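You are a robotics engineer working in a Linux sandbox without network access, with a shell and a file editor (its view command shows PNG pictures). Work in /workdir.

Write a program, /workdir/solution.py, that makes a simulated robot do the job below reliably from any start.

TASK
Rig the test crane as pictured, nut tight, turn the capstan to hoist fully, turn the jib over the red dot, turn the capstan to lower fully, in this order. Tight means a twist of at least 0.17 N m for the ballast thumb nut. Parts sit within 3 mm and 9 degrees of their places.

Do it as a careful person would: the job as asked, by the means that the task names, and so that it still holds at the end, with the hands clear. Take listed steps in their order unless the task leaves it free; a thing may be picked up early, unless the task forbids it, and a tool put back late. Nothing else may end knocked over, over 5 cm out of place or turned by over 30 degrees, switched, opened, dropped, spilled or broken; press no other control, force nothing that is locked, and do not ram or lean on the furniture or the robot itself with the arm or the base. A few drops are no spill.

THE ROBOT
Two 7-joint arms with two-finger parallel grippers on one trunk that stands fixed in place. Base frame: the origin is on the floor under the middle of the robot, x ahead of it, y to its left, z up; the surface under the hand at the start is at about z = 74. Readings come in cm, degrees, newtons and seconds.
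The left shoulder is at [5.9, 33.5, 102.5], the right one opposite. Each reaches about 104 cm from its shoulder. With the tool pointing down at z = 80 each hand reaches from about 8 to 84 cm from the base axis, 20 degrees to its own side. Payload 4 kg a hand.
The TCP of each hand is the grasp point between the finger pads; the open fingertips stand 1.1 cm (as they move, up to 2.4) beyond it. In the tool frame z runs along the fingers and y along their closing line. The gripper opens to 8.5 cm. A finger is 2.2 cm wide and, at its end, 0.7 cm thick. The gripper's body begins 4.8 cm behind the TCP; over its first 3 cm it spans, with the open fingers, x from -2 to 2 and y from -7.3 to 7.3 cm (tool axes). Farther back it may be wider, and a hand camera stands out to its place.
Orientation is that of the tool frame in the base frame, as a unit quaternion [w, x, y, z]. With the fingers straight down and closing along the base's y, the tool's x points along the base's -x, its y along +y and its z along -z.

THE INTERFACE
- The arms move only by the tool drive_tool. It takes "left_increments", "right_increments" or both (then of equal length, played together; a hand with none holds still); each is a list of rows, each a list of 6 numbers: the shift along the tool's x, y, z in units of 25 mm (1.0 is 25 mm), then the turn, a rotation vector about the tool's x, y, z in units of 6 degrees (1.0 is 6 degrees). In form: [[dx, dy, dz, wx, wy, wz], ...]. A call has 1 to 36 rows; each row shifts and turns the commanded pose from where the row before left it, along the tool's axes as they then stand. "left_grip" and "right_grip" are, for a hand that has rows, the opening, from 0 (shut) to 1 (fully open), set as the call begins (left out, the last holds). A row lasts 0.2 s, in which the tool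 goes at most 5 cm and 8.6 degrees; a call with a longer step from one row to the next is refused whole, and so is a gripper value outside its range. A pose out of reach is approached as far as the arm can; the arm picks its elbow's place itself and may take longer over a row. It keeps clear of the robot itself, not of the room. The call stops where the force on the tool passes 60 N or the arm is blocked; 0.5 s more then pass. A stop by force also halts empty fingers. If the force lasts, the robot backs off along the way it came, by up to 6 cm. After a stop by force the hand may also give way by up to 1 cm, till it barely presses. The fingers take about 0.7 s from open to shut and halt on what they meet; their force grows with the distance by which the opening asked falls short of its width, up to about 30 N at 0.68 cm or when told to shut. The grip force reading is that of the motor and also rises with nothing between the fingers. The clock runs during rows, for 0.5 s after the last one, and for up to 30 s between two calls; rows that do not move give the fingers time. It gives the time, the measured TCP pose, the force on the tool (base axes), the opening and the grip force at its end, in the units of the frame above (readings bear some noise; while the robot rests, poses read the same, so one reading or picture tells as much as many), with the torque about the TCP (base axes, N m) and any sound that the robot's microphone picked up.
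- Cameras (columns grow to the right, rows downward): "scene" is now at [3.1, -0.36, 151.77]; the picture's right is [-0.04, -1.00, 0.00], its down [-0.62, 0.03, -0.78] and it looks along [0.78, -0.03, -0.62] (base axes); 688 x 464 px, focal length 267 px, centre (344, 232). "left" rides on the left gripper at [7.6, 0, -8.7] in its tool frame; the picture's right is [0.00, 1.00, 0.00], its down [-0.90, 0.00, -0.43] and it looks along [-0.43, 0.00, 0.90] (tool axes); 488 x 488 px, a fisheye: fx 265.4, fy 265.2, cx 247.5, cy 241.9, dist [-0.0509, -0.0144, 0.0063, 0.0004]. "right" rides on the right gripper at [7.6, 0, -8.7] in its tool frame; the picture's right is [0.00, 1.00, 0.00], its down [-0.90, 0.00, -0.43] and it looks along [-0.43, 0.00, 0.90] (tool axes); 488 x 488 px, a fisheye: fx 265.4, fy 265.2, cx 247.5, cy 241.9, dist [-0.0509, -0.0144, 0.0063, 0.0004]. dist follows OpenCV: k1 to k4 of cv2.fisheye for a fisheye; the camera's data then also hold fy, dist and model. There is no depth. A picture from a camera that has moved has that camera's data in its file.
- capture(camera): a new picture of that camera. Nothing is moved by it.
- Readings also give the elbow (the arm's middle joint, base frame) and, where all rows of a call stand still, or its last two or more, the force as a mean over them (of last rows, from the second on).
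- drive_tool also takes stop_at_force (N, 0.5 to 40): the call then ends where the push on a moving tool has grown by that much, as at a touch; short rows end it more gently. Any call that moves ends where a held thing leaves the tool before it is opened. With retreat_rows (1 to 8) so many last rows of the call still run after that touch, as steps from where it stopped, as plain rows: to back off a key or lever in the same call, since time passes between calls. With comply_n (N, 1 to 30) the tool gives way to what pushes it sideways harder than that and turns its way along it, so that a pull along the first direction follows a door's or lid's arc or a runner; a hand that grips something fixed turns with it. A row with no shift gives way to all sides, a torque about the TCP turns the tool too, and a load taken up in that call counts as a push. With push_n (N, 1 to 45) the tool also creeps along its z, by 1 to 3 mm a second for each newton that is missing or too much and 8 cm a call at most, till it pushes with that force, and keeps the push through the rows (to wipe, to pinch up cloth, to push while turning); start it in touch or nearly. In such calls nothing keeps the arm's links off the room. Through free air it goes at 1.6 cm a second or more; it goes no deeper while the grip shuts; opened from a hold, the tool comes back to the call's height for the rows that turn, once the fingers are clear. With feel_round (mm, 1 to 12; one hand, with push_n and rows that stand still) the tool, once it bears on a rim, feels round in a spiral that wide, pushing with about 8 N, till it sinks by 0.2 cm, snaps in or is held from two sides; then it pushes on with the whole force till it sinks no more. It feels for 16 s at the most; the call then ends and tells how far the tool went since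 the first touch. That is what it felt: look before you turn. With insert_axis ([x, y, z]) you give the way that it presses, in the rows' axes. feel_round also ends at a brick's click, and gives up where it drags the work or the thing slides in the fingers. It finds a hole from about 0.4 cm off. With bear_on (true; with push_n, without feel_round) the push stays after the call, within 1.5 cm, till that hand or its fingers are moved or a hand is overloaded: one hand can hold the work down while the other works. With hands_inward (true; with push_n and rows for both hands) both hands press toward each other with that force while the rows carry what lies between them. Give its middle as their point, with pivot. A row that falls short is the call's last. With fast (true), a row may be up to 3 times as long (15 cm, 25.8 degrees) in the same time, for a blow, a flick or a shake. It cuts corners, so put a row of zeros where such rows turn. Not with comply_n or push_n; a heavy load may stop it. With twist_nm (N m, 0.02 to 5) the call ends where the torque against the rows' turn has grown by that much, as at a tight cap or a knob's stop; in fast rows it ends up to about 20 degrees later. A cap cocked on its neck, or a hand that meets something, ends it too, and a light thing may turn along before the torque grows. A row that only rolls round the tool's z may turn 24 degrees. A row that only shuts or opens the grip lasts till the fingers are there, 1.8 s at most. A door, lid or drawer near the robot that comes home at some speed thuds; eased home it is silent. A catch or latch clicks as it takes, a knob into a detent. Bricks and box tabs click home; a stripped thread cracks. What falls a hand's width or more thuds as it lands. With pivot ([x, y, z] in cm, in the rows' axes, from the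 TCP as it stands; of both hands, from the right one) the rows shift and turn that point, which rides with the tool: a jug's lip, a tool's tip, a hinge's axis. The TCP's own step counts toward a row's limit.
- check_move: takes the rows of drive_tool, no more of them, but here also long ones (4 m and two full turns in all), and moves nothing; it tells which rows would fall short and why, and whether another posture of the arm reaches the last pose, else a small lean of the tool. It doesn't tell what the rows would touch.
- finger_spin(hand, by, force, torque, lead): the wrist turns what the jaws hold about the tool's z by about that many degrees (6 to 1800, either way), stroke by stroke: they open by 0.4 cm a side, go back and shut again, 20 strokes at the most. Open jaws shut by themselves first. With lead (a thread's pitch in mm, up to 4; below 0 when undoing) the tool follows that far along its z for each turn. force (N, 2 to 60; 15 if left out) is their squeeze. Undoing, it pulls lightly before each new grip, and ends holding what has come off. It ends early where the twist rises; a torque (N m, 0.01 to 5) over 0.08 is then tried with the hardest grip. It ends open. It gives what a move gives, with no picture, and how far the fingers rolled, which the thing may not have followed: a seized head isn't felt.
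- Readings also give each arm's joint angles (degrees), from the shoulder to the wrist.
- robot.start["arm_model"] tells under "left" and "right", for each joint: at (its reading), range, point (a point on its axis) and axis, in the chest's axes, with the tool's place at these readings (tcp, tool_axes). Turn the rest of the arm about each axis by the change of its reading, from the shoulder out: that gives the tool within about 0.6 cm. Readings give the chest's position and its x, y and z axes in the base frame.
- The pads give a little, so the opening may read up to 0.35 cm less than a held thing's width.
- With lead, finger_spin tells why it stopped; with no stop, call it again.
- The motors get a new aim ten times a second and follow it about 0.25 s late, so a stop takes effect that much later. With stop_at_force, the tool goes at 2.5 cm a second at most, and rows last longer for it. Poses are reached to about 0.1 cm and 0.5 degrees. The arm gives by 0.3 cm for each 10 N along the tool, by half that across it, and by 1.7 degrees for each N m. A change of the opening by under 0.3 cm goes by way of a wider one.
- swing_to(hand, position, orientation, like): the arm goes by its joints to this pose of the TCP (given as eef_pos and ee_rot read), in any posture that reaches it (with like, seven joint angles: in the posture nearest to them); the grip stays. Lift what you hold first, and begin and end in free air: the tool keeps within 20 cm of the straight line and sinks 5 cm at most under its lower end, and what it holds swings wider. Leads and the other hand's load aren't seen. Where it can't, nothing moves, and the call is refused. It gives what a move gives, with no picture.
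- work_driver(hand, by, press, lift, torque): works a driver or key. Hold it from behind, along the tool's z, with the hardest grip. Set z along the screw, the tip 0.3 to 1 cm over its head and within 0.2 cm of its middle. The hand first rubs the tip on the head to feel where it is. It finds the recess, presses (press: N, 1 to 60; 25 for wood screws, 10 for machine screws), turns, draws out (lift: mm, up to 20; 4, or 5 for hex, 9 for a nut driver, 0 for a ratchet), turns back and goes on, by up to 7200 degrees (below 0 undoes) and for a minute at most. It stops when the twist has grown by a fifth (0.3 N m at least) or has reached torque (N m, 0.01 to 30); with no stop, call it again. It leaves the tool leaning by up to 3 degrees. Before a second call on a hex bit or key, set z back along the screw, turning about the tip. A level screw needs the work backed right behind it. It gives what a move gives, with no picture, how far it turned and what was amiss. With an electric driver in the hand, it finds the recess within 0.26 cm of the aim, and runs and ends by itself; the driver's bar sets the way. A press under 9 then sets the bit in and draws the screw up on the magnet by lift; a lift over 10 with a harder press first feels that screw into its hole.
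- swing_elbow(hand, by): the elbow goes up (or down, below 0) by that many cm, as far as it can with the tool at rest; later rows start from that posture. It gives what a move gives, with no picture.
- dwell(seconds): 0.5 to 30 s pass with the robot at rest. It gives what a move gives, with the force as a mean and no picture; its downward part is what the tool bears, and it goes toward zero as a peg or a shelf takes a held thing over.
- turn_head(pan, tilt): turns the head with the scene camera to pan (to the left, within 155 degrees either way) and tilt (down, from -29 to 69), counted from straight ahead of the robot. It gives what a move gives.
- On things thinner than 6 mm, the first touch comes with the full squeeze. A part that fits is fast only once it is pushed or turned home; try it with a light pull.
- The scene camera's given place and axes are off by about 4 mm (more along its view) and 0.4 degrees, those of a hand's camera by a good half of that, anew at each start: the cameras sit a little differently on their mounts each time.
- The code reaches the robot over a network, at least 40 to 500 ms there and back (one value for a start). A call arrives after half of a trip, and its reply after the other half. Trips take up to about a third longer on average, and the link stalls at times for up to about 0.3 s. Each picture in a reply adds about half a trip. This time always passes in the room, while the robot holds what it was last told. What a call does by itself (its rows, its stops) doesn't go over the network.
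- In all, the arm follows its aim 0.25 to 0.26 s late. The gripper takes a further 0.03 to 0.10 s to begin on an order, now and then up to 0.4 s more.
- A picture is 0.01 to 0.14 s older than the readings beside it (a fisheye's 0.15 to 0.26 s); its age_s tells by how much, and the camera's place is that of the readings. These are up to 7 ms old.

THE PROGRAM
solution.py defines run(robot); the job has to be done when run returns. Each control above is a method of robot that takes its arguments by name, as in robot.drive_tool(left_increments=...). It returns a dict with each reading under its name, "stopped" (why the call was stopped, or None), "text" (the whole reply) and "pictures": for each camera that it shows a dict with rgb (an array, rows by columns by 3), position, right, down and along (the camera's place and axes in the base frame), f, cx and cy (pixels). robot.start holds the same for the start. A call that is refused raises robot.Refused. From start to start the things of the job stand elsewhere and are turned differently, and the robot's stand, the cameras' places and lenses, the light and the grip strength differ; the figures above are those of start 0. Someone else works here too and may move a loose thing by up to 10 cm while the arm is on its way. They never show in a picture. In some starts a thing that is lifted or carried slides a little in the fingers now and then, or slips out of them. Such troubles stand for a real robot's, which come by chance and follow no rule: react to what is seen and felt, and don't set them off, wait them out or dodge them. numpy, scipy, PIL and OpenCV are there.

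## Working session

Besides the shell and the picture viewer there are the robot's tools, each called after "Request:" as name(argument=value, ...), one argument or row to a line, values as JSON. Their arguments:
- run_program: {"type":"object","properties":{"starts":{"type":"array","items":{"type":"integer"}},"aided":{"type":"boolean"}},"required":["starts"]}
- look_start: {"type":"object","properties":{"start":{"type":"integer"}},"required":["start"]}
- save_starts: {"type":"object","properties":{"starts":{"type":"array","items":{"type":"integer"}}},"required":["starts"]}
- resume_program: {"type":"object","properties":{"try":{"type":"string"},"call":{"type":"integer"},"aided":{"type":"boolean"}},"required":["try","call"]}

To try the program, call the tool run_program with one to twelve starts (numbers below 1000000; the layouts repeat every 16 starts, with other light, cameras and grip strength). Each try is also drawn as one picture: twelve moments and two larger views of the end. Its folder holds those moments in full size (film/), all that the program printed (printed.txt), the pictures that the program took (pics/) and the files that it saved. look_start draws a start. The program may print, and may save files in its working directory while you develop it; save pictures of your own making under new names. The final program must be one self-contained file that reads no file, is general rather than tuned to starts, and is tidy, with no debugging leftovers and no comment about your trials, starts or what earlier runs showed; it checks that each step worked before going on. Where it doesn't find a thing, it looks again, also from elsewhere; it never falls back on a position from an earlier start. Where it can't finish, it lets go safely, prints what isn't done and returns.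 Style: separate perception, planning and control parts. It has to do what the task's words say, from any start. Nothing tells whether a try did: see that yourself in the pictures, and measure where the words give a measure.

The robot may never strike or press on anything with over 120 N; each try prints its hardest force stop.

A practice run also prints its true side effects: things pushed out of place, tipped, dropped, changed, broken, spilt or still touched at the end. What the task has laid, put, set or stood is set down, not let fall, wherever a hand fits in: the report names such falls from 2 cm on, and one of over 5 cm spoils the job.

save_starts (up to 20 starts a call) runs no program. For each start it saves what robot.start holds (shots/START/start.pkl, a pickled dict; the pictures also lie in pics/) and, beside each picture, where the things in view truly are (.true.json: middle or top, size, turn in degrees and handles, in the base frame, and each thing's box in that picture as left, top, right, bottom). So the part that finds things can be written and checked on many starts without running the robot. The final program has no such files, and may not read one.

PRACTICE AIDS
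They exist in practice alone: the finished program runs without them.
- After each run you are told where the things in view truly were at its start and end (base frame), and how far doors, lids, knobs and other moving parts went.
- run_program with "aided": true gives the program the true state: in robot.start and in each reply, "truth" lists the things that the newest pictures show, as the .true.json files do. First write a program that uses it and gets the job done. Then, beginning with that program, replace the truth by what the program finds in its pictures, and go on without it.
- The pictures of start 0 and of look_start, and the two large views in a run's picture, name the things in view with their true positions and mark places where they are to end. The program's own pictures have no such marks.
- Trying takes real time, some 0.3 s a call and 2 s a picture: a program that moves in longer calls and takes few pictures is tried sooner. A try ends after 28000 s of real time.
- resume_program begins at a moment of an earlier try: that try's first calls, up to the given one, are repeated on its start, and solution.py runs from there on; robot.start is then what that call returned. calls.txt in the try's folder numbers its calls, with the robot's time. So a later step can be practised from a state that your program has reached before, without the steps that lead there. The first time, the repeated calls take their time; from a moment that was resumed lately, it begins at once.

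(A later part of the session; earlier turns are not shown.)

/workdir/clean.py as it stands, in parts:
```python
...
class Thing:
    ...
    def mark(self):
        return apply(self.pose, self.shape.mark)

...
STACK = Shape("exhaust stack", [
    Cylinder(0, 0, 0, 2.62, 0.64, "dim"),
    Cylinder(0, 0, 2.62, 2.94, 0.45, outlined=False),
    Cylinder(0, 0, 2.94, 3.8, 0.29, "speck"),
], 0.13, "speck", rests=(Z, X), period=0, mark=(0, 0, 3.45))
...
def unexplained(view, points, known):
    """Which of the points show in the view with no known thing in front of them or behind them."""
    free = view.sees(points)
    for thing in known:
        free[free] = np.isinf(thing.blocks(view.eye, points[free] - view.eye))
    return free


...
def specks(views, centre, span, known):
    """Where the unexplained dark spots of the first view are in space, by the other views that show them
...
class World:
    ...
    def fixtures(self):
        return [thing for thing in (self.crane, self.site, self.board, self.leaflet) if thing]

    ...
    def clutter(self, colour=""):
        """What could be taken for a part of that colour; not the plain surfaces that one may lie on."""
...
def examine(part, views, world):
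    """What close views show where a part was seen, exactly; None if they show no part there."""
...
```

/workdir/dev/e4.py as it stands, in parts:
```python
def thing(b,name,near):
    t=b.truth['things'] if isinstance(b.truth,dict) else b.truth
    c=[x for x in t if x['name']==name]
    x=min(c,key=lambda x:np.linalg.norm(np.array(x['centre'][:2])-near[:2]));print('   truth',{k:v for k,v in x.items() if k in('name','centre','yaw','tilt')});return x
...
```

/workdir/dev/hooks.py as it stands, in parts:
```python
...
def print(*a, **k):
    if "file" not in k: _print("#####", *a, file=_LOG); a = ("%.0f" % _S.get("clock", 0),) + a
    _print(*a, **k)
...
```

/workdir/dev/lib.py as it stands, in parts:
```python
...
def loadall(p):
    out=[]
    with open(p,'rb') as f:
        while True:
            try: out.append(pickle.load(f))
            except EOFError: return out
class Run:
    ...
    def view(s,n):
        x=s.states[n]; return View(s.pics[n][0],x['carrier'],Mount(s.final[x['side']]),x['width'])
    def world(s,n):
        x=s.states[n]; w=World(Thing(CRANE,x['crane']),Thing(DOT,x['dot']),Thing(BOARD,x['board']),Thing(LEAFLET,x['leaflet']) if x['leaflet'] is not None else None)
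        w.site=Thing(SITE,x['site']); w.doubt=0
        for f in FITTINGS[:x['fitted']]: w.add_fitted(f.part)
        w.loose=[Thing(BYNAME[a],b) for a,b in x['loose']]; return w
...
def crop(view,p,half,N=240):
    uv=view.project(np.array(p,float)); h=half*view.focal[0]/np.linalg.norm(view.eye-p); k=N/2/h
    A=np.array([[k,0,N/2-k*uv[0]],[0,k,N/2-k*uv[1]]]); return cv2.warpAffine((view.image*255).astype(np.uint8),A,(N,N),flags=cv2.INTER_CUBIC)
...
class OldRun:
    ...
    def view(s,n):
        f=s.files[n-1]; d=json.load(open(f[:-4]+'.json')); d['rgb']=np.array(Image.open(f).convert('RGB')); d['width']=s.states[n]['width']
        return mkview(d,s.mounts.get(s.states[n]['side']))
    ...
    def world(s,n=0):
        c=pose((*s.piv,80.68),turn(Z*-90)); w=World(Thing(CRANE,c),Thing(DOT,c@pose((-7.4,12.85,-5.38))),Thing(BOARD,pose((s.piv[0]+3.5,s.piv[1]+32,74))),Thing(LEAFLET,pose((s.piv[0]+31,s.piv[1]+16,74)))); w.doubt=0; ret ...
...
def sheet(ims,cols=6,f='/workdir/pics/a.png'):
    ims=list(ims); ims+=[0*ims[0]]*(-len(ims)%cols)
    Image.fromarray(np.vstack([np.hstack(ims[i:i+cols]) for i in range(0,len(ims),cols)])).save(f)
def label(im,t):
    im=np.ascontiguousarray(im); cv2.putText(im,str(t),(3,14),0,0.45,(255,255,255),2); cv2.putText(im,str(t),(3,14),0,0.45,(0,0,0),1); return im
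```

```bash
cd /workdir && f=runs/024_start328/log.txt; a=$(grep -n "stack slipped" $f | cut -d: -f1); b=$(grep -n "Now fitting the cab" $f | cut -d: -f1); sed -n "$((a-1)),${b}p" $f | grep -E "find_stack ex|Setback|PIC|grip>|left the" | sed -E 's/ (left|right) joints allow[^|]*//; s/cpu=[0-9.]+ //; s/ j\[[^]]*\]//; s/^[0-9]+ t=[0-9.]+ ([a-z_]+)>.*capture (.)  PIC/\1 \2/' | cut -c1-200 | tr '\n' ';' | sed 's/;   \*/\n  */g; s/;#/\n#/g'; echo; grep -h -E "twist_knob drive|hook_height [0-9N-]" runs/024_start{322,327}/log.txt | sed -E 's/ (left|right) joints allow[^|]*//; s/cpu=[0-9.]+ //; s/ j\[[^]]*\]//; s/wind>turn_capstan>//' | cut -c1-190; grep -h " slew drive" runs/024_start3{07,08,09,10}/log.txt | sed -E 's/.*(F\[.*w[0-9.]+).*/\1/'; cat dev/lib.py
```

```text
483 t=797.6 fit>line_up>views>travel drive_tool r increm=17 -> [59.6, -7.61, 94.4, -0.34, 0.01, -3.44] F[-0.1, -1.4, 1.0] M[0.13, 0.0, -0.01] w0.01|stopped in row 17 (right hand): the held thing left 
##### Setback: the exhaust stack slipped out of the right hand.;search r 85;search r 86;search r 87;search r 88;search r 89;search r 90;search l 91;search l 92
  * find_stack exhaust stack [47.79, -6.31, 75.88] yaw 5.4 tilt 90.0 ERR [-0.01, -0.11, -0.12] tyaw -89.0 ttilt 91;inspect r 93;inspect r 94
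##### Setback: the exhaust stack isn't where it was seen.;search r 95;search r 96;search r 97
  * find_stack exhaust stack [47.79, -6.2, 76.0] yaw 147.4 tilt 90.0 ERR [-0.01, 0.0, -0.0] tyaw -89.0 ttilt 91;inspect r 98;inspect r 99
##### Setback: the exhaust stack isn't where it was seen.;search r 100;search r 101;search r 102
  * find_stack exhaust stack [47.8, -6.35, 75.89] yaw 104.1 tilt 90.2 ERR [0.0, -0.15, -0.11] tyaw -89.0 ttilt 91;search r 103;search r 104;search l 105
  * find_stack exhaust stack [47.8, -6.13, 75.92] yaw -22.1 tilt 90.0 ERR [-0.0, 0.07, -0.08] tyaw -89.0 ttilt 91;search l 106
  * find_stack exhaust stack [47.78, -6.27, 75.74] yaw -18.0 tilt 79.6 ERR [-0.02, -0.07, -0.26] tyaw -89.0 ttilt 91;search l 107;search l 108;search l 109;search l 110;search l 111;search r 112;search r 113
  * find_stack exhaust stack [47.96, -6.36, 75.61] yaw 179.2 tilt 95.7 ERR [0.16, -0.16, -0.39] tyaw -89.0 ttilt 91;search r 114;search r 115;search l 116;search l 117;search l 118;search l 119;search l 120;search l 121;search l 122;search l 123;search r 124;search r 125;search r 126;search r 127;search r 128;search l 129
  * find_stack exhaust stack [47.81, -6.14, 75.93] yaw -3.1 tilt 90.0 ERR [0.01, 0.06, -0.07] tyaw -89.0 ttilt 91;inspect r 130;inspect r 131
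##### Setback: the exhaust stack isn't where it was seen.;search r 132;search r 133;search r 134;search r 135;search r 136;search l 137
  * find_stack exhaust stack [47.8, -6.23, 75.8] yaw -13.9 tilt 81.2 ERR [-0.0, -0.03, -0.2] tyaw -89.0 ttilt 91;inspect r 138;inspect r 139
##### Setback: the exhaust stack isn't where it was seen.;search r 140;search r 141;search r 142;search r 143;search r 144;search l 145
  * find_stack exhaust stack [47.79, -6.22, 75.88] yaw 86.1 tilt 88.8 ERR [-0.01, -0.02, -0.12] tyaw -89.0 ttilt 91;search l 146
  * find_stack exhaust stack [47.8, -6.22, 75.87] yaw 1.3 tilt 80.6 ERR [0.0, -0.02, -0.13] tyaw -89.0 ttilt 91;search l 147;search l 148;search l 149;search l 150;search l 151;search r 152;search r 153
  * find_stack exhaust stack [47.96, -6.27, 75.7] yaw -142.7 tilt 96.7 ERR [0.16, -0.07, -0.3] tyaw -89.0 ttilt 91;search r 154;search r 155;search l 156;search l 157;search l 158;search l 159;search l 160;search l 161;search l 162;search l 163;search r 164;search r 165;search r 166;search r 167;search r 168;search l 169
  * find_stack exhaust stack [47.8, -6.15, 75.96] yaw -4.3 tilt 90.0 ERR [-0.0, 0.05, -0.04] tyaw -89.0 ttilt 91;inspect r 170;inspect r 171
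##### Setback: the exhaust stack isn't where it was seen.;search r 172;search r 173;search r 174;search r 175;search r 176;search l 177
  * find_stack exhaust stack [47.8, -6.21, 75.92] yaw -52.4 tilt 86.8 ERR [-0.0, -0.01, -0.08] tyaw -89.0 ttilt 91;inspect r 178;inspect r 179
  * find_stack exhaust stack [47.8, -6.19, 75.98] yaw 148.0 tilt 90.0 ERR [0.0, 0.01, -0.02] tyaw -89.0 ttilt 91;relay r 180;914 t=1302.6 relay>pick>grip>set_fingers drive_tool r increm=1 grip=0.0 -> [46.99, -6.28, 78.05, 3.75, -40.0, 185.37] F[0.4, -0.2, -0.1] M[-0.01, -0.01, -0.02] w1.25;inspect r 181;inspect r 182
  * find_stack exhaust stack [38.58, -0.47, 75.85] yaw -1.5 tilt 0.1 ERR [-0.02, 0.03, -0.05] tyaw 105.0 ttilt 0;take r 183;942 t=1353.4 take>pick>grip>set_fingers drive_tool r increm=1 grip=0.0 -> [38.56, -0.54, 77.38, 0.08, 0.08, 88.38] F[-0.3, 0.7, -0.4] M[0.0, 0.01, -0.01] w1.30;line_up r 184;fit r 185;gap_on_peg r 186;gap_on_peg r 187;
   * hook_height -2.001980061393297
713 t=1104.1 twist_knob drive_tool r increm=31 twist_=0.15 -> [62.43, -9.09, 86.68, 0.2, -0.11, -58.82] F[-0.3, -2.3, 0.7] M[-0.03, -0.01, 0.0] w2.88
726 t=1125.6 twist_knob drive_tool r increm=18 twist_=0.15 -> [62.49, -9.08, 86.66, -0.01, 0.34, 4.7] F[0.2, -1.1, 0.3] M[0.08, 0.01, 0.01] w3.01
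727 t=1128.6 twist_knob drive_tool r increm=34 twist_=0.07 -> [62.45, -9.07, 86.66, -0.1, 0.12, -9.98] F[-0.9, -0.6, -0.5] M[-0.01, -0.01, 0.02] w3.01|stopped in row 12 (right hand): the tor
   * hook_height 5.897931804074247
   * hook_height 5.897466095181912
794 t=1223.5 twist_knob drive_tool r increm=31 twist_=0.15 -> [59.53, -14.18, 86.72, -0.02, -0.26, -239.84] F[2.7, 0.5, -0.1] M[-0.04, 0.04, 0.01] w2.98
810 t=1248.2 twist_knob drive_tool r increm=17 twist_=0.15 -> [59.54, -14.18, 87.1, -0.3, -0.41, 54.67] F[-4.0, -3.3, -0.5] M[-0.05, 0.09, -0.01] w2.97|heard: pop
811 t=1255.7 twist_knob drive_tool r increm=34 twist_=0.07 -> [59.54, -14.17, 86.64, 0.0, -0.0, 104.54] F[-1.8, -3.6, 2.6] M[-0.07, 0.0, 0.01] w2.97|heard: snap
   * hook_height -0.3025888272243833
838 t=1293.1 twist_knob drive_tool r increm=7 twist_=0.15 -> [59.5, -14.1, 86.65, 0.16, -0.2, 25.77] F[-0.2, 0.1, 0.2] M[-0.01, 0.0, 0.03] w3.02
839 t=1297.0 twist_knob drive_tool r increm=34 twist_=0.07 -> [59.52, -14.18, 86.65, 0.44, -0.43, 47.65] F[1.4, -0.8, 0.2] M[0.04, 0.08, -0.01] w3.02|stopped in row 16 (right hand): the torq
   * hook_height -2.00262486778324
   * hook_height -1.798574390289943
705 t=1058.5 twist_knob drive_tool r increm=31 twist_=0.15 -> [62.27, -9.06, 86.64, 0.27, 0.24, 301.43] F[-0.6, 2.2, -0.2] M[0.06, 0.01, 0.0] w2.92|heard: snap
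717 t=1077.3 twist_knob drive_tool r increm=16 twist_=0.15 -> [62.18, -9.09, 86.73, -0.1, -0.24, 9.4] F[-0.3, 1.0, -0.1] M[-0.01, 0.01, 0.0] w2.99
718 t=1084.7 twist_knob drive_tool r increm=34 twist_=0.07 -> [62.27, -8.98, 86.7, -0.23, -0.28, -40.71] F[1.0, 3.9, -0.5] M[0.08, 0.01, 0.02] w2.95
   * hook_height 5.301169771752839
748 t=1115.8 twist_knob drive_tool r increm=1 twist_=0.15 -> [62.43, -9.1, 86.65, 0.1, -0.2, 54.51] F[1.3, 0.2, 1.2] M[-0.03, 0.0, 0.04] w3.00
749 t=1119.7 twist_knob drive_tool r increm=34 twist_=0.07 -> [62.45, -9.09, 86.66, 0.3, 0.21, 33.61] F[0.2, -0.2, -0.4] M[0.0, 0.02, 0.02] w3.00|stopped in row 16 (right hand): the torque g
   * hook_height 5.801079532983238
   * hook_height 5.900485340223739
818 t=1208.8 twist_knob drive_tool r increm=31 twist_=0.15 -> [59.67, -14.3, 86.76, -0.4, 0.23, -239.33] F[-2.9, -0.7, -0.8] M[0.0, 0.01, 0.01] w3.00
831 t=1229.0 twist_knob drive_tool r increm=17 twist_=0.15 -> [59.65, -14.37, 86.75, 0.0, -0.0, 55.03] F[-1.1, -3.5, 1.4] M[-0.1, 0.02, -0.02] w2.93
832 t=1233.8 twist_knob drive_tool r increm=34 twist_=0.07 -> [59.63, -14.25, 86.73, -0.39, 0.27, 83.27] F[-0.2, -0.2, -0.1] M[0.01, 0.0, 0.01] w2.93|stopped in row 21 (right hand): the torq
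   * hook_height -1.9994519326408806
F[0.2, 0.8, 0.3] M[0.0, 0.0, -0.02] w6.85
F[0.3, 0.1, 0.6] M[0.0, 0.0, -0.04] w6.85
F[0.6, 0.0, 0.6] M[-0.01, 0.0, 0.0] w6.91
F[-0.2, 0.3, -0.5] M[0.0, 0.03, 0.02] w6.91
F[0.0, 0.4, -0.5] M[0.0, 0.0, 0.0] w6.84
F[-0.5, 0.1, -0.1] M[0.02, 0.0, 0.0] w6.84
F[0.8, -0.2, 0.4] M[-0.02, 0.0, 0.01] w6.78
F[-0.4, 0.8, 0.1] M[0.0, -0.01, -0.01] w6.82
import sys,time,glob,json,pickle
sys.path.insert(0,'/workdir/dev')
for _f in sorted(glob.glob('/workdir/src/[a-g]_*.py')): exec(compile(open(_f).read(),_f,'exec'))
import geo
def cam_frame(c): return pose(c['position'],geo.axes(c).T)
def mkview(d,mount=None):
    if d.get('model')!='fisheye': return View(d,cam_frame(d),Mount(np.eye(4)))
    return View(d,cam_frame(d)@inverse(NOMINAL_MOUNT),mount or Mount(NOMINAL_MOUNT),d.get('width',8.5))
def T_(t): return t['things'] if isinstance(t,dict) else t
NAMES={SLAB:'ballast slab',NUT:'ballast thumb nut',HOOD:'engine hood',STACK:'exhaust stack',CAB:'crane cab',KNOB:'capstan knob'}
def draw(view,things,crop=None,N=488,others=()):
    im=(view.image*255).astype(np.uint8);k=1;c=np.zeros(2)
    if crop is not None:
        uv=view.project(crop.corners);c=(uv.min(0)+uv.max(0))/2;h=(uv.max(0)-uv.min(0)).max()/2*1.2+8;k=N/2/h
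        A=np.array([[k,0,N/2-k*c[0]],[0,k,N/2-k*c[1]]]);im=cv2.warpAffine(im,A,(N,N),flags=cv2.INTER_CUBIC);c=A[:,2]
    im=np.ascontiguousarray(im)
    for t in things:
        p=view.outline(t.shape,t.pose[None],[o for o in others if o is not t])[1]
        for a in view.project(p): cv2.circle(im,tuple(int(x) for x in np.round((a*k+c)*8)),5 if crop is None else 8,(255,0,255),-1,cv2.LINE_AA,3)
    return im
BYNAME={s.name:s for s in NAMES}
def loadall(p):
    out=[]
    with open(p,'rb') as f:
        while True:
            try: out.append(pickle.load(f))
            except EOFError: return out
class Run:
    def __init__(s,name):
        s.name=name; d='/workdir/runs/'+name; s.pics={}; n=0
        for c,a,r in loadall(d+'/replies.pkl')[1:]:
            if c=='capture' and not isinstance(r,str):
                n+=1; s.pics[n]=(r['pictures'][a['camera']],T_(r.get('truth') or []))
        s.states={x['pic']:x for x in loadall(d+'/states.pkl')}
        s.final={x['side']:x['mount'] for x in s.states.values()}
    def view(s,n):
        x=s.states[n]; return View(s.pics[n][0],x['carrier'],Mount(s.final[x['side']]),x['width'])
    def world(s,n):
        x=s.states[n]; w=World(Thing(CRANE,x['crane']),Thing(DOT,x['dot']),Thing(BOARD,x['board']),Thing(LEAFLET,x['leaflet']) if x['leaflet'] is not None else None)
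        w.site=Thing(SITE,x['site']); w.doubt=0
        for f in FITTINGS[:x['fitted']]: w.add_fitted(f.part)
        w.loose=[Thing(BYNAME[a],b) for a,b in x['loose']]; return w
    def truth(s,n,name=None): return [t for t in s.pics[n][1] if name in (None,t['name'])]
    def held(s,n): a,b=s.states[n]['held']; return Thing(BYNAME[a],b)
def crop(view,p,half,N=240):
    uv=view.project(np.array(p,float)); h=half*view.focal[0]/np.linalg.norm(view.eye-p); k=N/2/h
    A=np.array([[k,0,N/2-k*uv[0]],[0,k,N/2-k*uv[1]]]); return cv2.warpAffine((view.image*255).astype(np.uint8),A,(N,N),flags=cv2.INTER_CUBIC)
import re
from PIL import Image
class OldRun:
    def __init__(s,name,piv):
        s.d='/workdir/runs/'+name; s.states={}; w={}; s.piv=piv; s.mounts={}
        s.files=sorted((f for f in glob.glob(s.d+'/pics/*.png') if '/000_' not in f),key=lambda f:int(f.split('/')[-1].split('_')[0]))
        for l in open(s.d+'/log.txt'):
            m=re.search(r'drive_tool (\w) .* w([0-9.]+) j',l)
            if m: w[m[1]]=float(m[2])
            m=re.search(r'cpu=\S+ (\S+) capture (\w)  PIC (\d+)',l)
            if m: s.states[int(m[3])]=dict(where=m[1],width=w.get(m[2]),side=m[2])
    def view(s,n):
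        f=s.files[n-1]; d=json.load(open(f[:-4]+'.json')); d['rgb']=np.array(Image.open(f).convert('RGB')); d['width']=s.states[n]['width']
        return mkview(d,s.mounts.get(s.states[n]['side']))
    def calibrate(s):
        import os
        f='/tmp/cal_%s.pkl'%s.d.split('/')[-1]; w=s.world()
        if os.path.exists(f):
            a,b,c,d,e=pickle.load(open(f,'rb')); s.mounts={'r':Mount(a),'l':Mount(b)}; w.crane=Thing(CRANE,c); w.site=Thing(SITE,c); w.board=Thing(BOARD,d); w.dot=Thing(DOT,e); return w
        s.mounts={'r':Mount(NOMINAL_MOUNT),'l':Mount(NOMINAL_MOUNT)}
        R=[s.view(n) for n,x in s.states.items() if 'calib' in x['where'] and x['side']=='r'][-8:]
        L=[s.view(n) for n,x in s.states.items() if 'calib' in x['where'] and x['side']=='l'][:4]
        crane,=adjust([w.crane],[slack(0.6,0.01,0.03,1)],R,[],(8,6,4,3,2,2),s.mounts['r'])
        w.crane,w.site=crane,Thing(SITE,crane.pose); w.dot=refind(w.dot,R,[crane],2,0).thing
        w.board,_=adjust([w.board,crane],[slack(0.6,0.01,0.03,1),slack(0.03,0.01,0.03,0.1)],L,[],(8,6,4,3,2,2),s.mounts['l'])
        pickle.dump((s.mounts['r'].frame,s.mounts['l'].frame,crane.pose,w.board.pose,w.dot.pose),open(f,'wb')); return w
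    def world(s,n=0):
        c=pose((*s.piv,80.68),turn(Z*-90)); w=World(Thing(CRANE,c),Thing(DOT,c@pose((-7.4,12.85,-5.38))),Thing(BOARD,pose((s.piv[0]+3.5,s.piv[1]+32,74))),Thing(LEAFLET,pose((s.piv[0]+31,s.piv[1]+16,74)))); w.doubt=0; return w
class Clean(OldRun):
    """pictures of a run without dev hooks"""
    def __init__(s,name,piv):
        s.d='/workdir/runs/'+name; s.piv=piv; s.mounts={}
        s.files=sorted((f for f in glob.glob(s.d+'/pics/*.png') if '/000_' not in f),key=lambda f:int(f.split('/')[-1].split('_')[0]))
        s.states={n+1:dict(where='calib' if 0<n<13 else '',width=1.0,side=f.split('_')[-1][0],call=int(f.split('/')[-1].split('_')[0])) for n,f in enumerate(s.files)}
def sheet(ims,cols=6,f='/workdir/pics/a.png'):
    ims=list(ims); ims+=[0*ims[0]]*(-len(ims)%cols)
    Image.fromarray(np.vstack([np.hstack(ims[i:i+cols]) for i in range(0,len(ims),cols)])).save(f)
def label(im,t):
    im=np.ascontiguousarray(im); cv2.putText(im,str(t),(3,14),0,0.45,(255,255,255),2); cv2.putText(im,str(t),(3,14),0,0.45,(0,0,0),1); return im
```

```bash
cd /workdir && F='s/ (left|right) joints allow[^|]*//; s/cpu=[0-9.]+ //; s/ j\[[^]]*\]//; s/wind>turn_capstan>//; s/; the commanded.*//'; grep -E "^(80[5-9]|81[0-3]) " runs/024_start322/log.txt | sed -E "$F" | cut -c1-220; echo;  grep -E "^(70[0-7]) " runs/024_start327/log.txt | sed -E "$F" | cut -c1-220; grep -B3 -A2 -E "^6[5-7][0-9] .*heard" runs/024_start327/log.txt | sed -E "$F" | cut -c1-220; echo; grep -h -o -E "[a-z_>]+ (drive_tool|finger_spin).*heard: [^|]*" runs/0{19,2?}*/log.txt | sed -E 's/ (drive_tool|finger_spin).*heard/ heard/' | sort | uniq -c | sort -rn; grep -h -E "(twist_knob|turn_capstan)>set_fingers" runs/02*/log.txt | sed -E 's/.*F\[([^]]*)\].*/\1/' | awk -F, '{printf "%s ", $3}'
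```

```text
805 t=1239.3 come_down>settle drive_tool r increm=1 -> [59.48, -14.17, 86.68, -0.02, 0.26, -44.31] F[0.2, 0.6, -0.4] M[0.0, 0.02, 0.01] w4.22
806 t=1240.2 come_down>settle drive_tool r increm=1 -> [59.63, -14.19, 86.68, 0.04, 0.11, -44.16] F[0.8, 0.0, 0.0] M[-0.03, 0.03, -0.03] w4.22
807 t=1241.1 come_down>settle drive_tool r increm=1 -> [59.51, -14.07, 86.65, 0.04, 0.11, -44.16] F[0.8, -0.1, -0.6] M[-0.03, 0.02, 0.01] w4.22
808 t=1242.4 twist_knob>set_fingers drive_tool r increm=1 grip=0.32 -> [59.5, -14.1, 86.66, 0.0, -0.0, -44.16] F[-2.6, 0.7, 1.8] M[-0.02, 0.03, -0.01] w2.97
809 t=1244.1 twist_knob>ease drive_tool r increm=1 -> [59.5, -14.1, 86.66, -0.04, -0.11, -44.16] F[0.8, 0.5, -1.3] M[-0.02, -0.03, 0.02] w2.97
810 t=1248.2 twist_knob drive_tool r increm=17 twist_=0.15 -> [59.54, -14.18, 87.1, -0.3, -0.41, 54.67] F[-4.0, -3.3, -0.5] M[-0.05, 0.09, -0.01] w2.97|heard: pop
811 t=1255.7 twist_knob drive_tool r increm=34 twist_=0.07 -> [59.54, -14.17, 86.64, 0.0, -0.0, 104.54] F[-1.8, -3.6, 2.6] M[-0.07, 0.0, 0.01] w2.97|heard: snap
812 t=1257.6 release>set_fingers drive_tool r increm=1 grip=0.47 -> [59.55, -14.07, 86.47, 0.0, -0.0, 104.54] F[1.1, -0.1, -0.3] M[-0.02, 0.01, 0.0] w3.99
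813 t=1259.0 withdraw drive_tool r increm=3 -> [59.71, -14.12, 89.46, 0.05, 0.25, 104.63] F[1.5, 0.7, 0.4] M[0.01, -0.01, -0.05] w3.99

700 t=1048.0 come_down>settle drive_tool r increm=1 -> [62.12, -9.01, 86.66, -0.06, -0.1, 122.0] F[-0.9, 0.0, 0.7] M[0.02, -0.01, 0.02] w4.21
701 t=1048.8 come_down>settle drive_tool r increm=1 -> [62.25, -9.04, 86.66, -0.06, -0.1, 122.0] F[0.1, 0.6, 0.1] M[0.0, 0.0, 0.01] w4.21
702 t=1049.6 come_down>settle drive_tool r increm=1 -> [62.24, -9.12, 86.75, -0.06, -0.1, 121.49] F[0.1, 0.5, -0.7] M[-0.01, -0.02, -0.02] w4.21
703 t=1050.7 twist_knob>set_fingers drive_tool r increm=1 grip=0.32 -> [62.23, -9.11, 86.74, -0.06, -0.1, 121.49] F[0.6, -0.4, 0.0] M[-0.03, 0.0, -0.02] w2.92
704 t=1051.6 twist_knob>ease drive_tool r increm=1 -> [62.24, -9.1, 86.73, -0.06, -0.1, 121.49] F[0.4, 0.4, 1.3] M[0.0, 0.0, -0.04] w2.92
705 t=1058.5 twist_knob drive_tool r increm=31 twist_=0.15 -> [62.27, -9.06, 86.64, 0.27, 0.24, 301.43] F[-0.6, 2.2, -0.2] M[0.06, 0.01, 0.0] w2.92|heard: snap
706 t=1059.5 release>set_fingers drive_tool r increm=1 grip=0.46 -> [62.2, -9.17, 86.74, 0.21, 0.14, -58.51] F[-0.1, 0.3, 0.7] M[0.04, -0.03, 0.04] w3.88
707 t=1060.7 withdraw drive_tool r increm=3 -> [62.32, -9.12, 89.63, 0.32, 0.34, -58.57] F[0.1, -0.5, -0.9] M[0.02, -0.02, 0.02] w3.88

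    101 insert>engage>lower>feel heard: snap
     62 insert>engage>press_home>press heard: snap
      7 fit>line_up>views>travel heard: thud
      2 wind>turn_capstan>twist_knob heard: snap
      2 engage>press_home>press>ease heard: snap
      1 wind>turn_capstan>twist_knob heard: pop
 0.0  1.2  -0.2  0.0  0.1  0.1  -0.5  0.2  0.6  0.1  0.1  0.1  -1.0  0.7  -0.1  -0.6  0.5  0.6  0.1  0.6  0.3  -0.5  0.8  -0.2  0.0  -0.4  -0.1  -0.2  -0.3  0.2  0.0  -0.2  -1.1  -0.1  -0.1  0.3  -0.1  -0.2  -0.1  0.7  -0.6  -0.7  -0.5  0.7  -0.2  -0.2  -0.6  0.1  0.2  0.0  -0.1  0.7  -0.1  0.7  -0.4  -0.2  0.3  0.3  -0.6  0.3  0.5  0.1  0.2  0.2  1.2  0.3  0.4  2.0  0.3  -0.2  1.3  0.9  -0.1  -0.2  -0.3  0.9  -0.5  0.7  0.2  0.7  0.8  0.6  -0.2  -0.2  0.2  -0.5  2.2  2.6  0.2  0.0  -1.0  1.4  0.4  1.8  -0.6  0.0  -0.2  0.3  0.2  -0.2  0.7  1.2  0.4  0.3  0.8  -0.5  -0.6  -1.0  -0.1  0.4  0.8  1.2  2.2  0.4  0.7  0.5  -0.3  0.2  -0.3  0.1  1.2  2.1  0.3  -0.1 
```

```bash
cd /workdir && cat > dev/tmp.py <<'EOF'
from lib import *
r=Run('024_start328'); ims=[]
P=np.array([47.8,-6.2,76.0])
for n in (85,86,92,93,94,97,98,99,130,131,138,139,170,171,178,179):
    v=r.view(n); ims.append(label(crop(v,P,4,200),n))
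sheet(ims,8)
old=fit_part
def fit_part(*a):
    m=old(*a); print('    fit',np.round(m.thing.middle,2),'tilt %.0f score %.1f col %.2f rim %.2f shown %.2f'%(m.thing.tilt,m.score,m.colour,m.rim,m.shown)); return m
import lib; lib.fit_part=fit_part
for a in (93,98,130,138,170,178):
    w=r.world(a); st=[p for p in w.loose if p.shape is STACK][0]; w.loose.remove(st); vs=[r.view(a),r.view(a+1)]
    print(a,np.round(st.mark,2),[np.round(v.eye,1) for v in vs],'tips',np.round(specks(vs,st.mark,4,w.clutter()+w.loose),2).tolist(),[unexplained(v,st.mark[None],w.clutter()) for v in vs])
    print(examine(st,vs,w)); fit_part(st,vs,w,w.fixtures()+w.loose)
EOF
export OMP_NUM_THREADS=1 OPENBLAS_NUM_THREADS=1; python3 dev/tmp.py
```

```text
93 [46.24 -6.33 75.88] [array([ 53.8, -13. ,  93.6]), array([53.1,  0.3, 93.8])] tips [[46.01, -6.36, 75.5], [49.43, -2.99, 74.75]] [array([ True]), array([ True])]
    fit [49.33 -1.52 75.95] tilt 90 score -1.9 col 0.35 rim 0.20 shown 1.00
    fit [49.44 -4.97 76.32] tilt 96 score -1.2 col 0.48 rim 0.19 shown 1.00
    fit [50.6  -3.37 75.89] tilt 83 score -1.9 col 0.06 rim 0.13 shown 0.39
None
    fit [47.79 -6.18 75.99] tilt 91 score 7.6 col 1.41 rim 0.77 shown 1.00
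98 [46.24 -6.35 76.  ] [array([55.6, -3. , 93.8]), array([ 49.5, -15.1,  93.8])] tips [[46.12, -6.34, 75.5], [49.26, -6.25, 74.75]] [array([ True]), array([ True])]
    fit [47.99 -6.16 75.94] tilt 90 score 0.7 col 0.86 rim 0.43 shown 1.00
    fit [50.45 -5.9  75.94] tilt 90 score -0.3 col 0.05 rim 0.42 shown 0.36
    fit [49.86 -7.35 75.94] tilt 90 score -0.6 col 0.63 rim 0.26 shown 0.33
None
    fit [47.79 -6.17 75.99] tilt 90 score 8.0 col 1.45 rim 0.78 shown 0.99
130 [46.28 -6.33 75.93] [array([ 53.7, -12.7,  93.8]), array([53.2,  0.8, 93.7])] tips [[45.85, -6.38, 75.5]] [array([ True]), array([ True])]
None
    fit [47.79 -6.2  76.02] tilt 90 score 7.9 col 1.43 rim 0.78 shown 1.00
138 [46.27 -6.35 76.04] [array([ 53.7, -12.9,  93.5]), array([53.1,  0.3, 93.6])] tips [[45.83, -6.38, 75.5], [49.36, -3.47, 75.2], [49.52, -3.06, 76.7]] [array([ True]), array([ True])]
    fit [49.31 -1.83 75.94] tilt 90 score -1.7 col 0.31 rim 0.17 shown 1.00
    fit [49.31 -4.95 75.95] tilt 90 score -1.5 col 0.36 rim 0.22 shown 1.00
    fit [50.69 -2.96 75.95] tilt 90 score -2.3 col 0.22 rim 0.04 shown 0.53
    fit [50.73 -3.73 75.92] tilt 90 score -4.2 col 0.39 rim 0.08 shown 0.57
    fit [50.   -4.39 76.05] tilt 90 score -3.7 col 0.35 rim 0.17 shown 0.78
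    fit [50.6  -2.6  75.87] tilt 90 score -6.4 col 0.15 rim 0.02 shown 0.79
None
    fit [47.77 -6.26 75.79] tilt 85 score 7.1 col 1.46 rim 0.75 shown 1.00
170 [46.26 -6.33 75.96] [array([ 53.9, -12.8,  93.7]), array([53.1,  0.5, 93.6])] tips [[45.81, -6.38, 75.5]] [array([ True]), array([ True])]
None
    fit [47.79 -6.2  75.96] tilt 91 score 7.1 col 1.44 rim 0.73 shown 1.00
178 [46.26 -6.36 76.01] [array([ 53.8, -13. ,  93.7]), array([53.2,  0.6, 93.7])] tips [[45.95, -6.3, 75.8], [49.78, -3.06, 77.0]] [array([ True]), array([ True])]
    fit [47.8  -6.19 75.98] tilt 90 score 7.7 col 1.46 rim 0.76 shown 1.00
    fit [44.99 -6.74 74.4 ] tilt 77 score -6.7 col 0.47 rim 0.03 shown 1.00
    fit [46.83 -5.01 74.7 ] tilt 90 score -5.5 col 0.50 rim -0.04 shown 0.78
Thing(shape=<lib.Shape object at 0x7f81bf06f200>, pose=array([[-4.10686595e-04, -9.31817278e-02, -9.95649033e-01,
         4.96951076e+01],
       [ 2.56804806e-04,  9.95649074e-01, -9.31818376e-02,
        -6.01392088e+00],
       [ 9.99999883e-01, -2.93955989e-04, -3.84970213e-04,
         7.59853482e+01],
       [ 0.00000000e+00,  0.00000000e+00,  0.00000000e+00,
         1.00000000e+00]]))
    fit [47.8  -6.19 75.99] tilt 91 score 7.6 col 1.46 rim 0.76 shown 1.00
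```

View /workdir/pics/a.png

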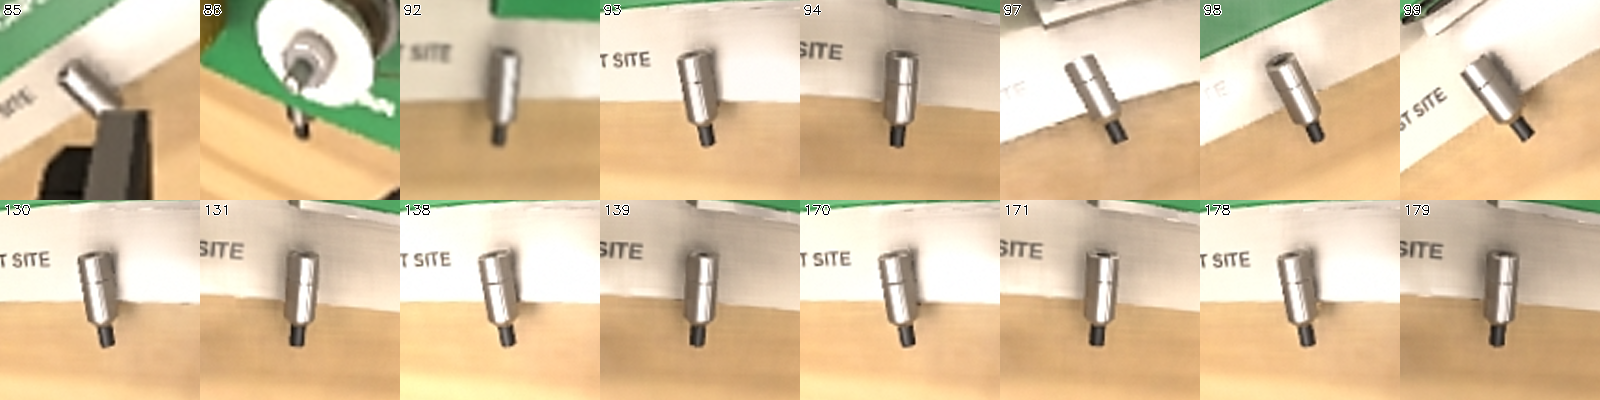

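```bash
cd /workdir && F='s/ (left|right) joints allow[^|]*//; s/cpu=[0-9.]+ //; s/ j\[[^]]*\]//; s/wind>turn_capstan>//; s/; the commanded.*//; s/drive_tool r //'; for d in runs/0{19,2?}*/; do [ -f $d/log.txt ] && echo -n "$(basename $d | sed s/_start/:/)=$(grep -c 'heard: .*snap' $d/log.txt)/$(grep -c 'press_home>resists_pull' $d/log.txt) "; done; echo; f=runs/024_start327/log.txt; a=$(grep -n "Now hoisting" $f | cut -d: -f1); sed -n "$((a-34)),$((a))p" $f | grep -v -E "views|capture" | sed -E "$F" | cut -c1-220; cat > dev/tmp.py <<'EOF'
from lib import *
for c,a,r in loadall('/workdir/runs/024_start327/replies.pkl')[1:]:
    if not isinstance(r,str) and 'heard' in r['text']: print([l for l in r['text'].splitlines() if 'heard' in l],{k:v for k,v in r.items() if 'hear' in k or 'sound' in k})
EOF
python3 dev/tmp.py;  grep -h -o "heard: [^|]*" runs/*/log.txt | sort | uniq -c
```

```text
019:160=4/0 019:161=4/0 019:162=4/0 019:167=4/0 019:168=2/0 019:169=4/0 019:170=4/0 019:171=4/0 019:172=4/0 019:173=0/0 019:174=4/0 019:175=4/0 020:168=4/0 020:173=4/0 022:204=4/0 022:205=4/0 022:211=4/0 022:212=4/0 022:214=4/0 023:296=4/0 023:297=4/0 023:298=4/0 023:299=4/0 023:300=4/0 023:301=4/0 023:302=4/0 023:303=4/0 023:304=4/0 023:305=4/0 023:306=4/0 023:311=4/0 024:307=4/0 024:308=4/0 024:309=4/0 024:310=4/0 024:322=5/0 024:327=4/2 024:328=4/0 024:329=4/0 024:330=4/0 024:331=4/0 024:333=4/0 024:335=4/0 
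649 t=985.3 fit>insert>settle increm=1 -> [62.37, -8.87, 88.04, 0.08, 0.08, 92.27] F[-0.1, 0.3, -0.6] M[0.01, 0.02, -0.01] w3.01
650 t=986.1 fit>insert>settle increm=1 -> [62.26, -8.97, 88.08, 0.08, 0.08, 92.27] F[0.6, 0.7, 0.0] M[-0.03, 0.0, 0.01] w3.01
651 t=987.8 insert>engage>lower>feel increm=8 stop_a=4.0 -> [62.27, -8.83, 87.49, 0.08, 0.08, 92.27] F[0.5, -0.1, -0.4] M[-0.03, 0.03, -0.04] w3.01|stopped in row 5 (right hand): TOUCH
   * lower 0.5885078531982089
652 t=989.2 insert>engage>press_home>press increm=4 push_n=7.0 -> [62.31, -8.81, 87.48, 0.08, -0.08, 92.27] F[-1.4, -0.6, 7.1] M[-0.04, 0.04, -0.05] w3.01
653 t=990.1 engage>press_home>press>ease increm=1 -> [62.3, -8.83, 87.49, 0.08, -0.08, 92.27] F[0.3, -0.6, 2.9] M[-0.01, 0.0, 0.01] w3.01
654 t=991.5 insert>engage>press_home>press increm=4 push_n=12.0 -> [62.32, -8.81, 87.48, 0.17, -0.32, 92.27] F[-1.7, -0.9, 11.2] M[-0.11, 0.04, -0.04] w3.01
655 t=992.3 engage>press_home>press>ease increm=1 -> [62.32, -8.78, 87.48, 0.01, -0.49, 92.27] F[-0.8, -3.0, 6.0] M[-0.13, 0.04, -0.02] w3.01
656 t=993.7 insert>engage>press_home>press increm=4 push_n=18.0 -> [62.44, -8.51, 87.1, 0.34, -0.97, 92.27] F[1.2, 0.4, 13.6] M[-0.02, 0.0, -0.01] w2.92
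657 t=994.6 engage>press_home>press>ease increm=1 -> [62.44, -8.52, 87.11, 0.01, -0.65, 92.27] F[0.4, 0.6, 8.2] M[-0.03, 0.03, -0.02] w2.92
658 t=998.0 engage>press_home>resists_pull>feel increm=14 stop_a=3.0 -> [62.27, -8.72, 88.0, 0.0, -0.16, 92.27] F[0.4, 0.1, 0.0] M[-0.02, -0.03, 0.02] w2.92
659 t=1000.2 engage>press_home>lower>feel increm=8 stop_a=4.0 -> [62.29, -8.73, 87.12, 0.01, -0.32, 92.27] F[0.3, 0.2, 0.9] M[-0.01, -0.07, 0.01] w2.92|stopped in row 8 (right hand): TOUCH
   * lower 0.21850785319821853
660 t=1001.6 insert>engage>press_home>press increm=4 push_n=7.0 -> [62.32, -8.87, 86.82, -0.07, -0.41, 92.27] F[0.7, -1.1, 5.1] M[-0.03, -0.04, -0.01] w2.92
661 t=1002.4 engage>press_home>press>ease increm=1 -> [62.3, -8.88, 86.81, 0.09, -0.4, 92.27] F[2.5, 0.0, 3.0] M[0.03, -0.03, 0.02] w2.92
662 t=1003.9 insert>engage>press_home>press increm=4 push_n=12.0 -> [62.31, -8.91, 86.74, 0.09, -0.57, 92.27] F[-1.8, -1.3, 11.3] M[-0.04, 0.01, 0.0] w2.92
663 t=1004.7 engage>press_home>press>ease increm=1 -> [62.31, -8.93, 86.73, 0.33, -0.16, 92.27] F[1.8, 0.0, 6.5] M[0.03, -0.01, 0.0] w2.92
664 t=1006.1 insert>engage>press_home>press increm=4 push_n=18.0 -> [62.39, -8.9, 86.67, 0.42, -0.56, 92.19] F[-1.0, -2.3, 16.8] M[0.04, 0.02, 0.01] w2.92
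665 t=1006.9 engage>press_home>press>ease increm=1 -> [62.39, -8.9, 86.68, 0.42, -0.56, 92.19] F[1.6, -1.7, 9.9] M[0.05, -0.06, 0.05] w2.92
666 t=1009.7 engage>press_home>resists_pull>feel increm=14 stop_a=3.0 -> [62.19, -8.9, 86.75, 0.16, 0.0, 92.27] F[0.1, 0.7, 0.5] M[0.03, -0.03, 0.02] w2.92|stopped in row 11 (right hand): TOUCH
   * engage True
667 t=1010.7 fit>release>set_fingers increm=1 grip=0.44 -> [62.18, -8.9, 86.76, 0.16, 0.0, 92.27] F[-1.1, 1.1, 0.4] M[-0.03, 0.02, -0.01] w3.71
668 t=1012.1 fit>withdraw increm=4 -> [62.3, -8.87, 91.18, 0.16, 0.0, 92.27] F[0.4, -0.1, -1.0] M[0.01, -0.01, -0.01] w3.71
   * refind crane [62.5, -12.45, 80.67] yaw -85.1 tilt 0.0 ERR [-0.0, 0.05, -0.03] tyaw 4.9 ttilt None score 808.3 col 0.97 rim 0.74 shown 0.70
   * fit_on_peg capstan knob [62.24, -9.13, 84.94] yaw -85.0 tilt 0.3 ERR [0.04, -0.03, 0.04] tyaw -161.0 ttilt 0 score 22.0 col 0.91 rim 0.89 shown 1.00
   * gap_on_peg 0.09015004850402875
##### Now hoisting.
['heard: snap'] {'heard': 'snap'}
['heard: snap'] {'heard': 'snap'}
['heard: snap'] {'heard': 'snap'}
['heard: snap'] {'heard': 'snap'}
      1 heard: pop
    243 heard: snap
     13 heard: thud
```

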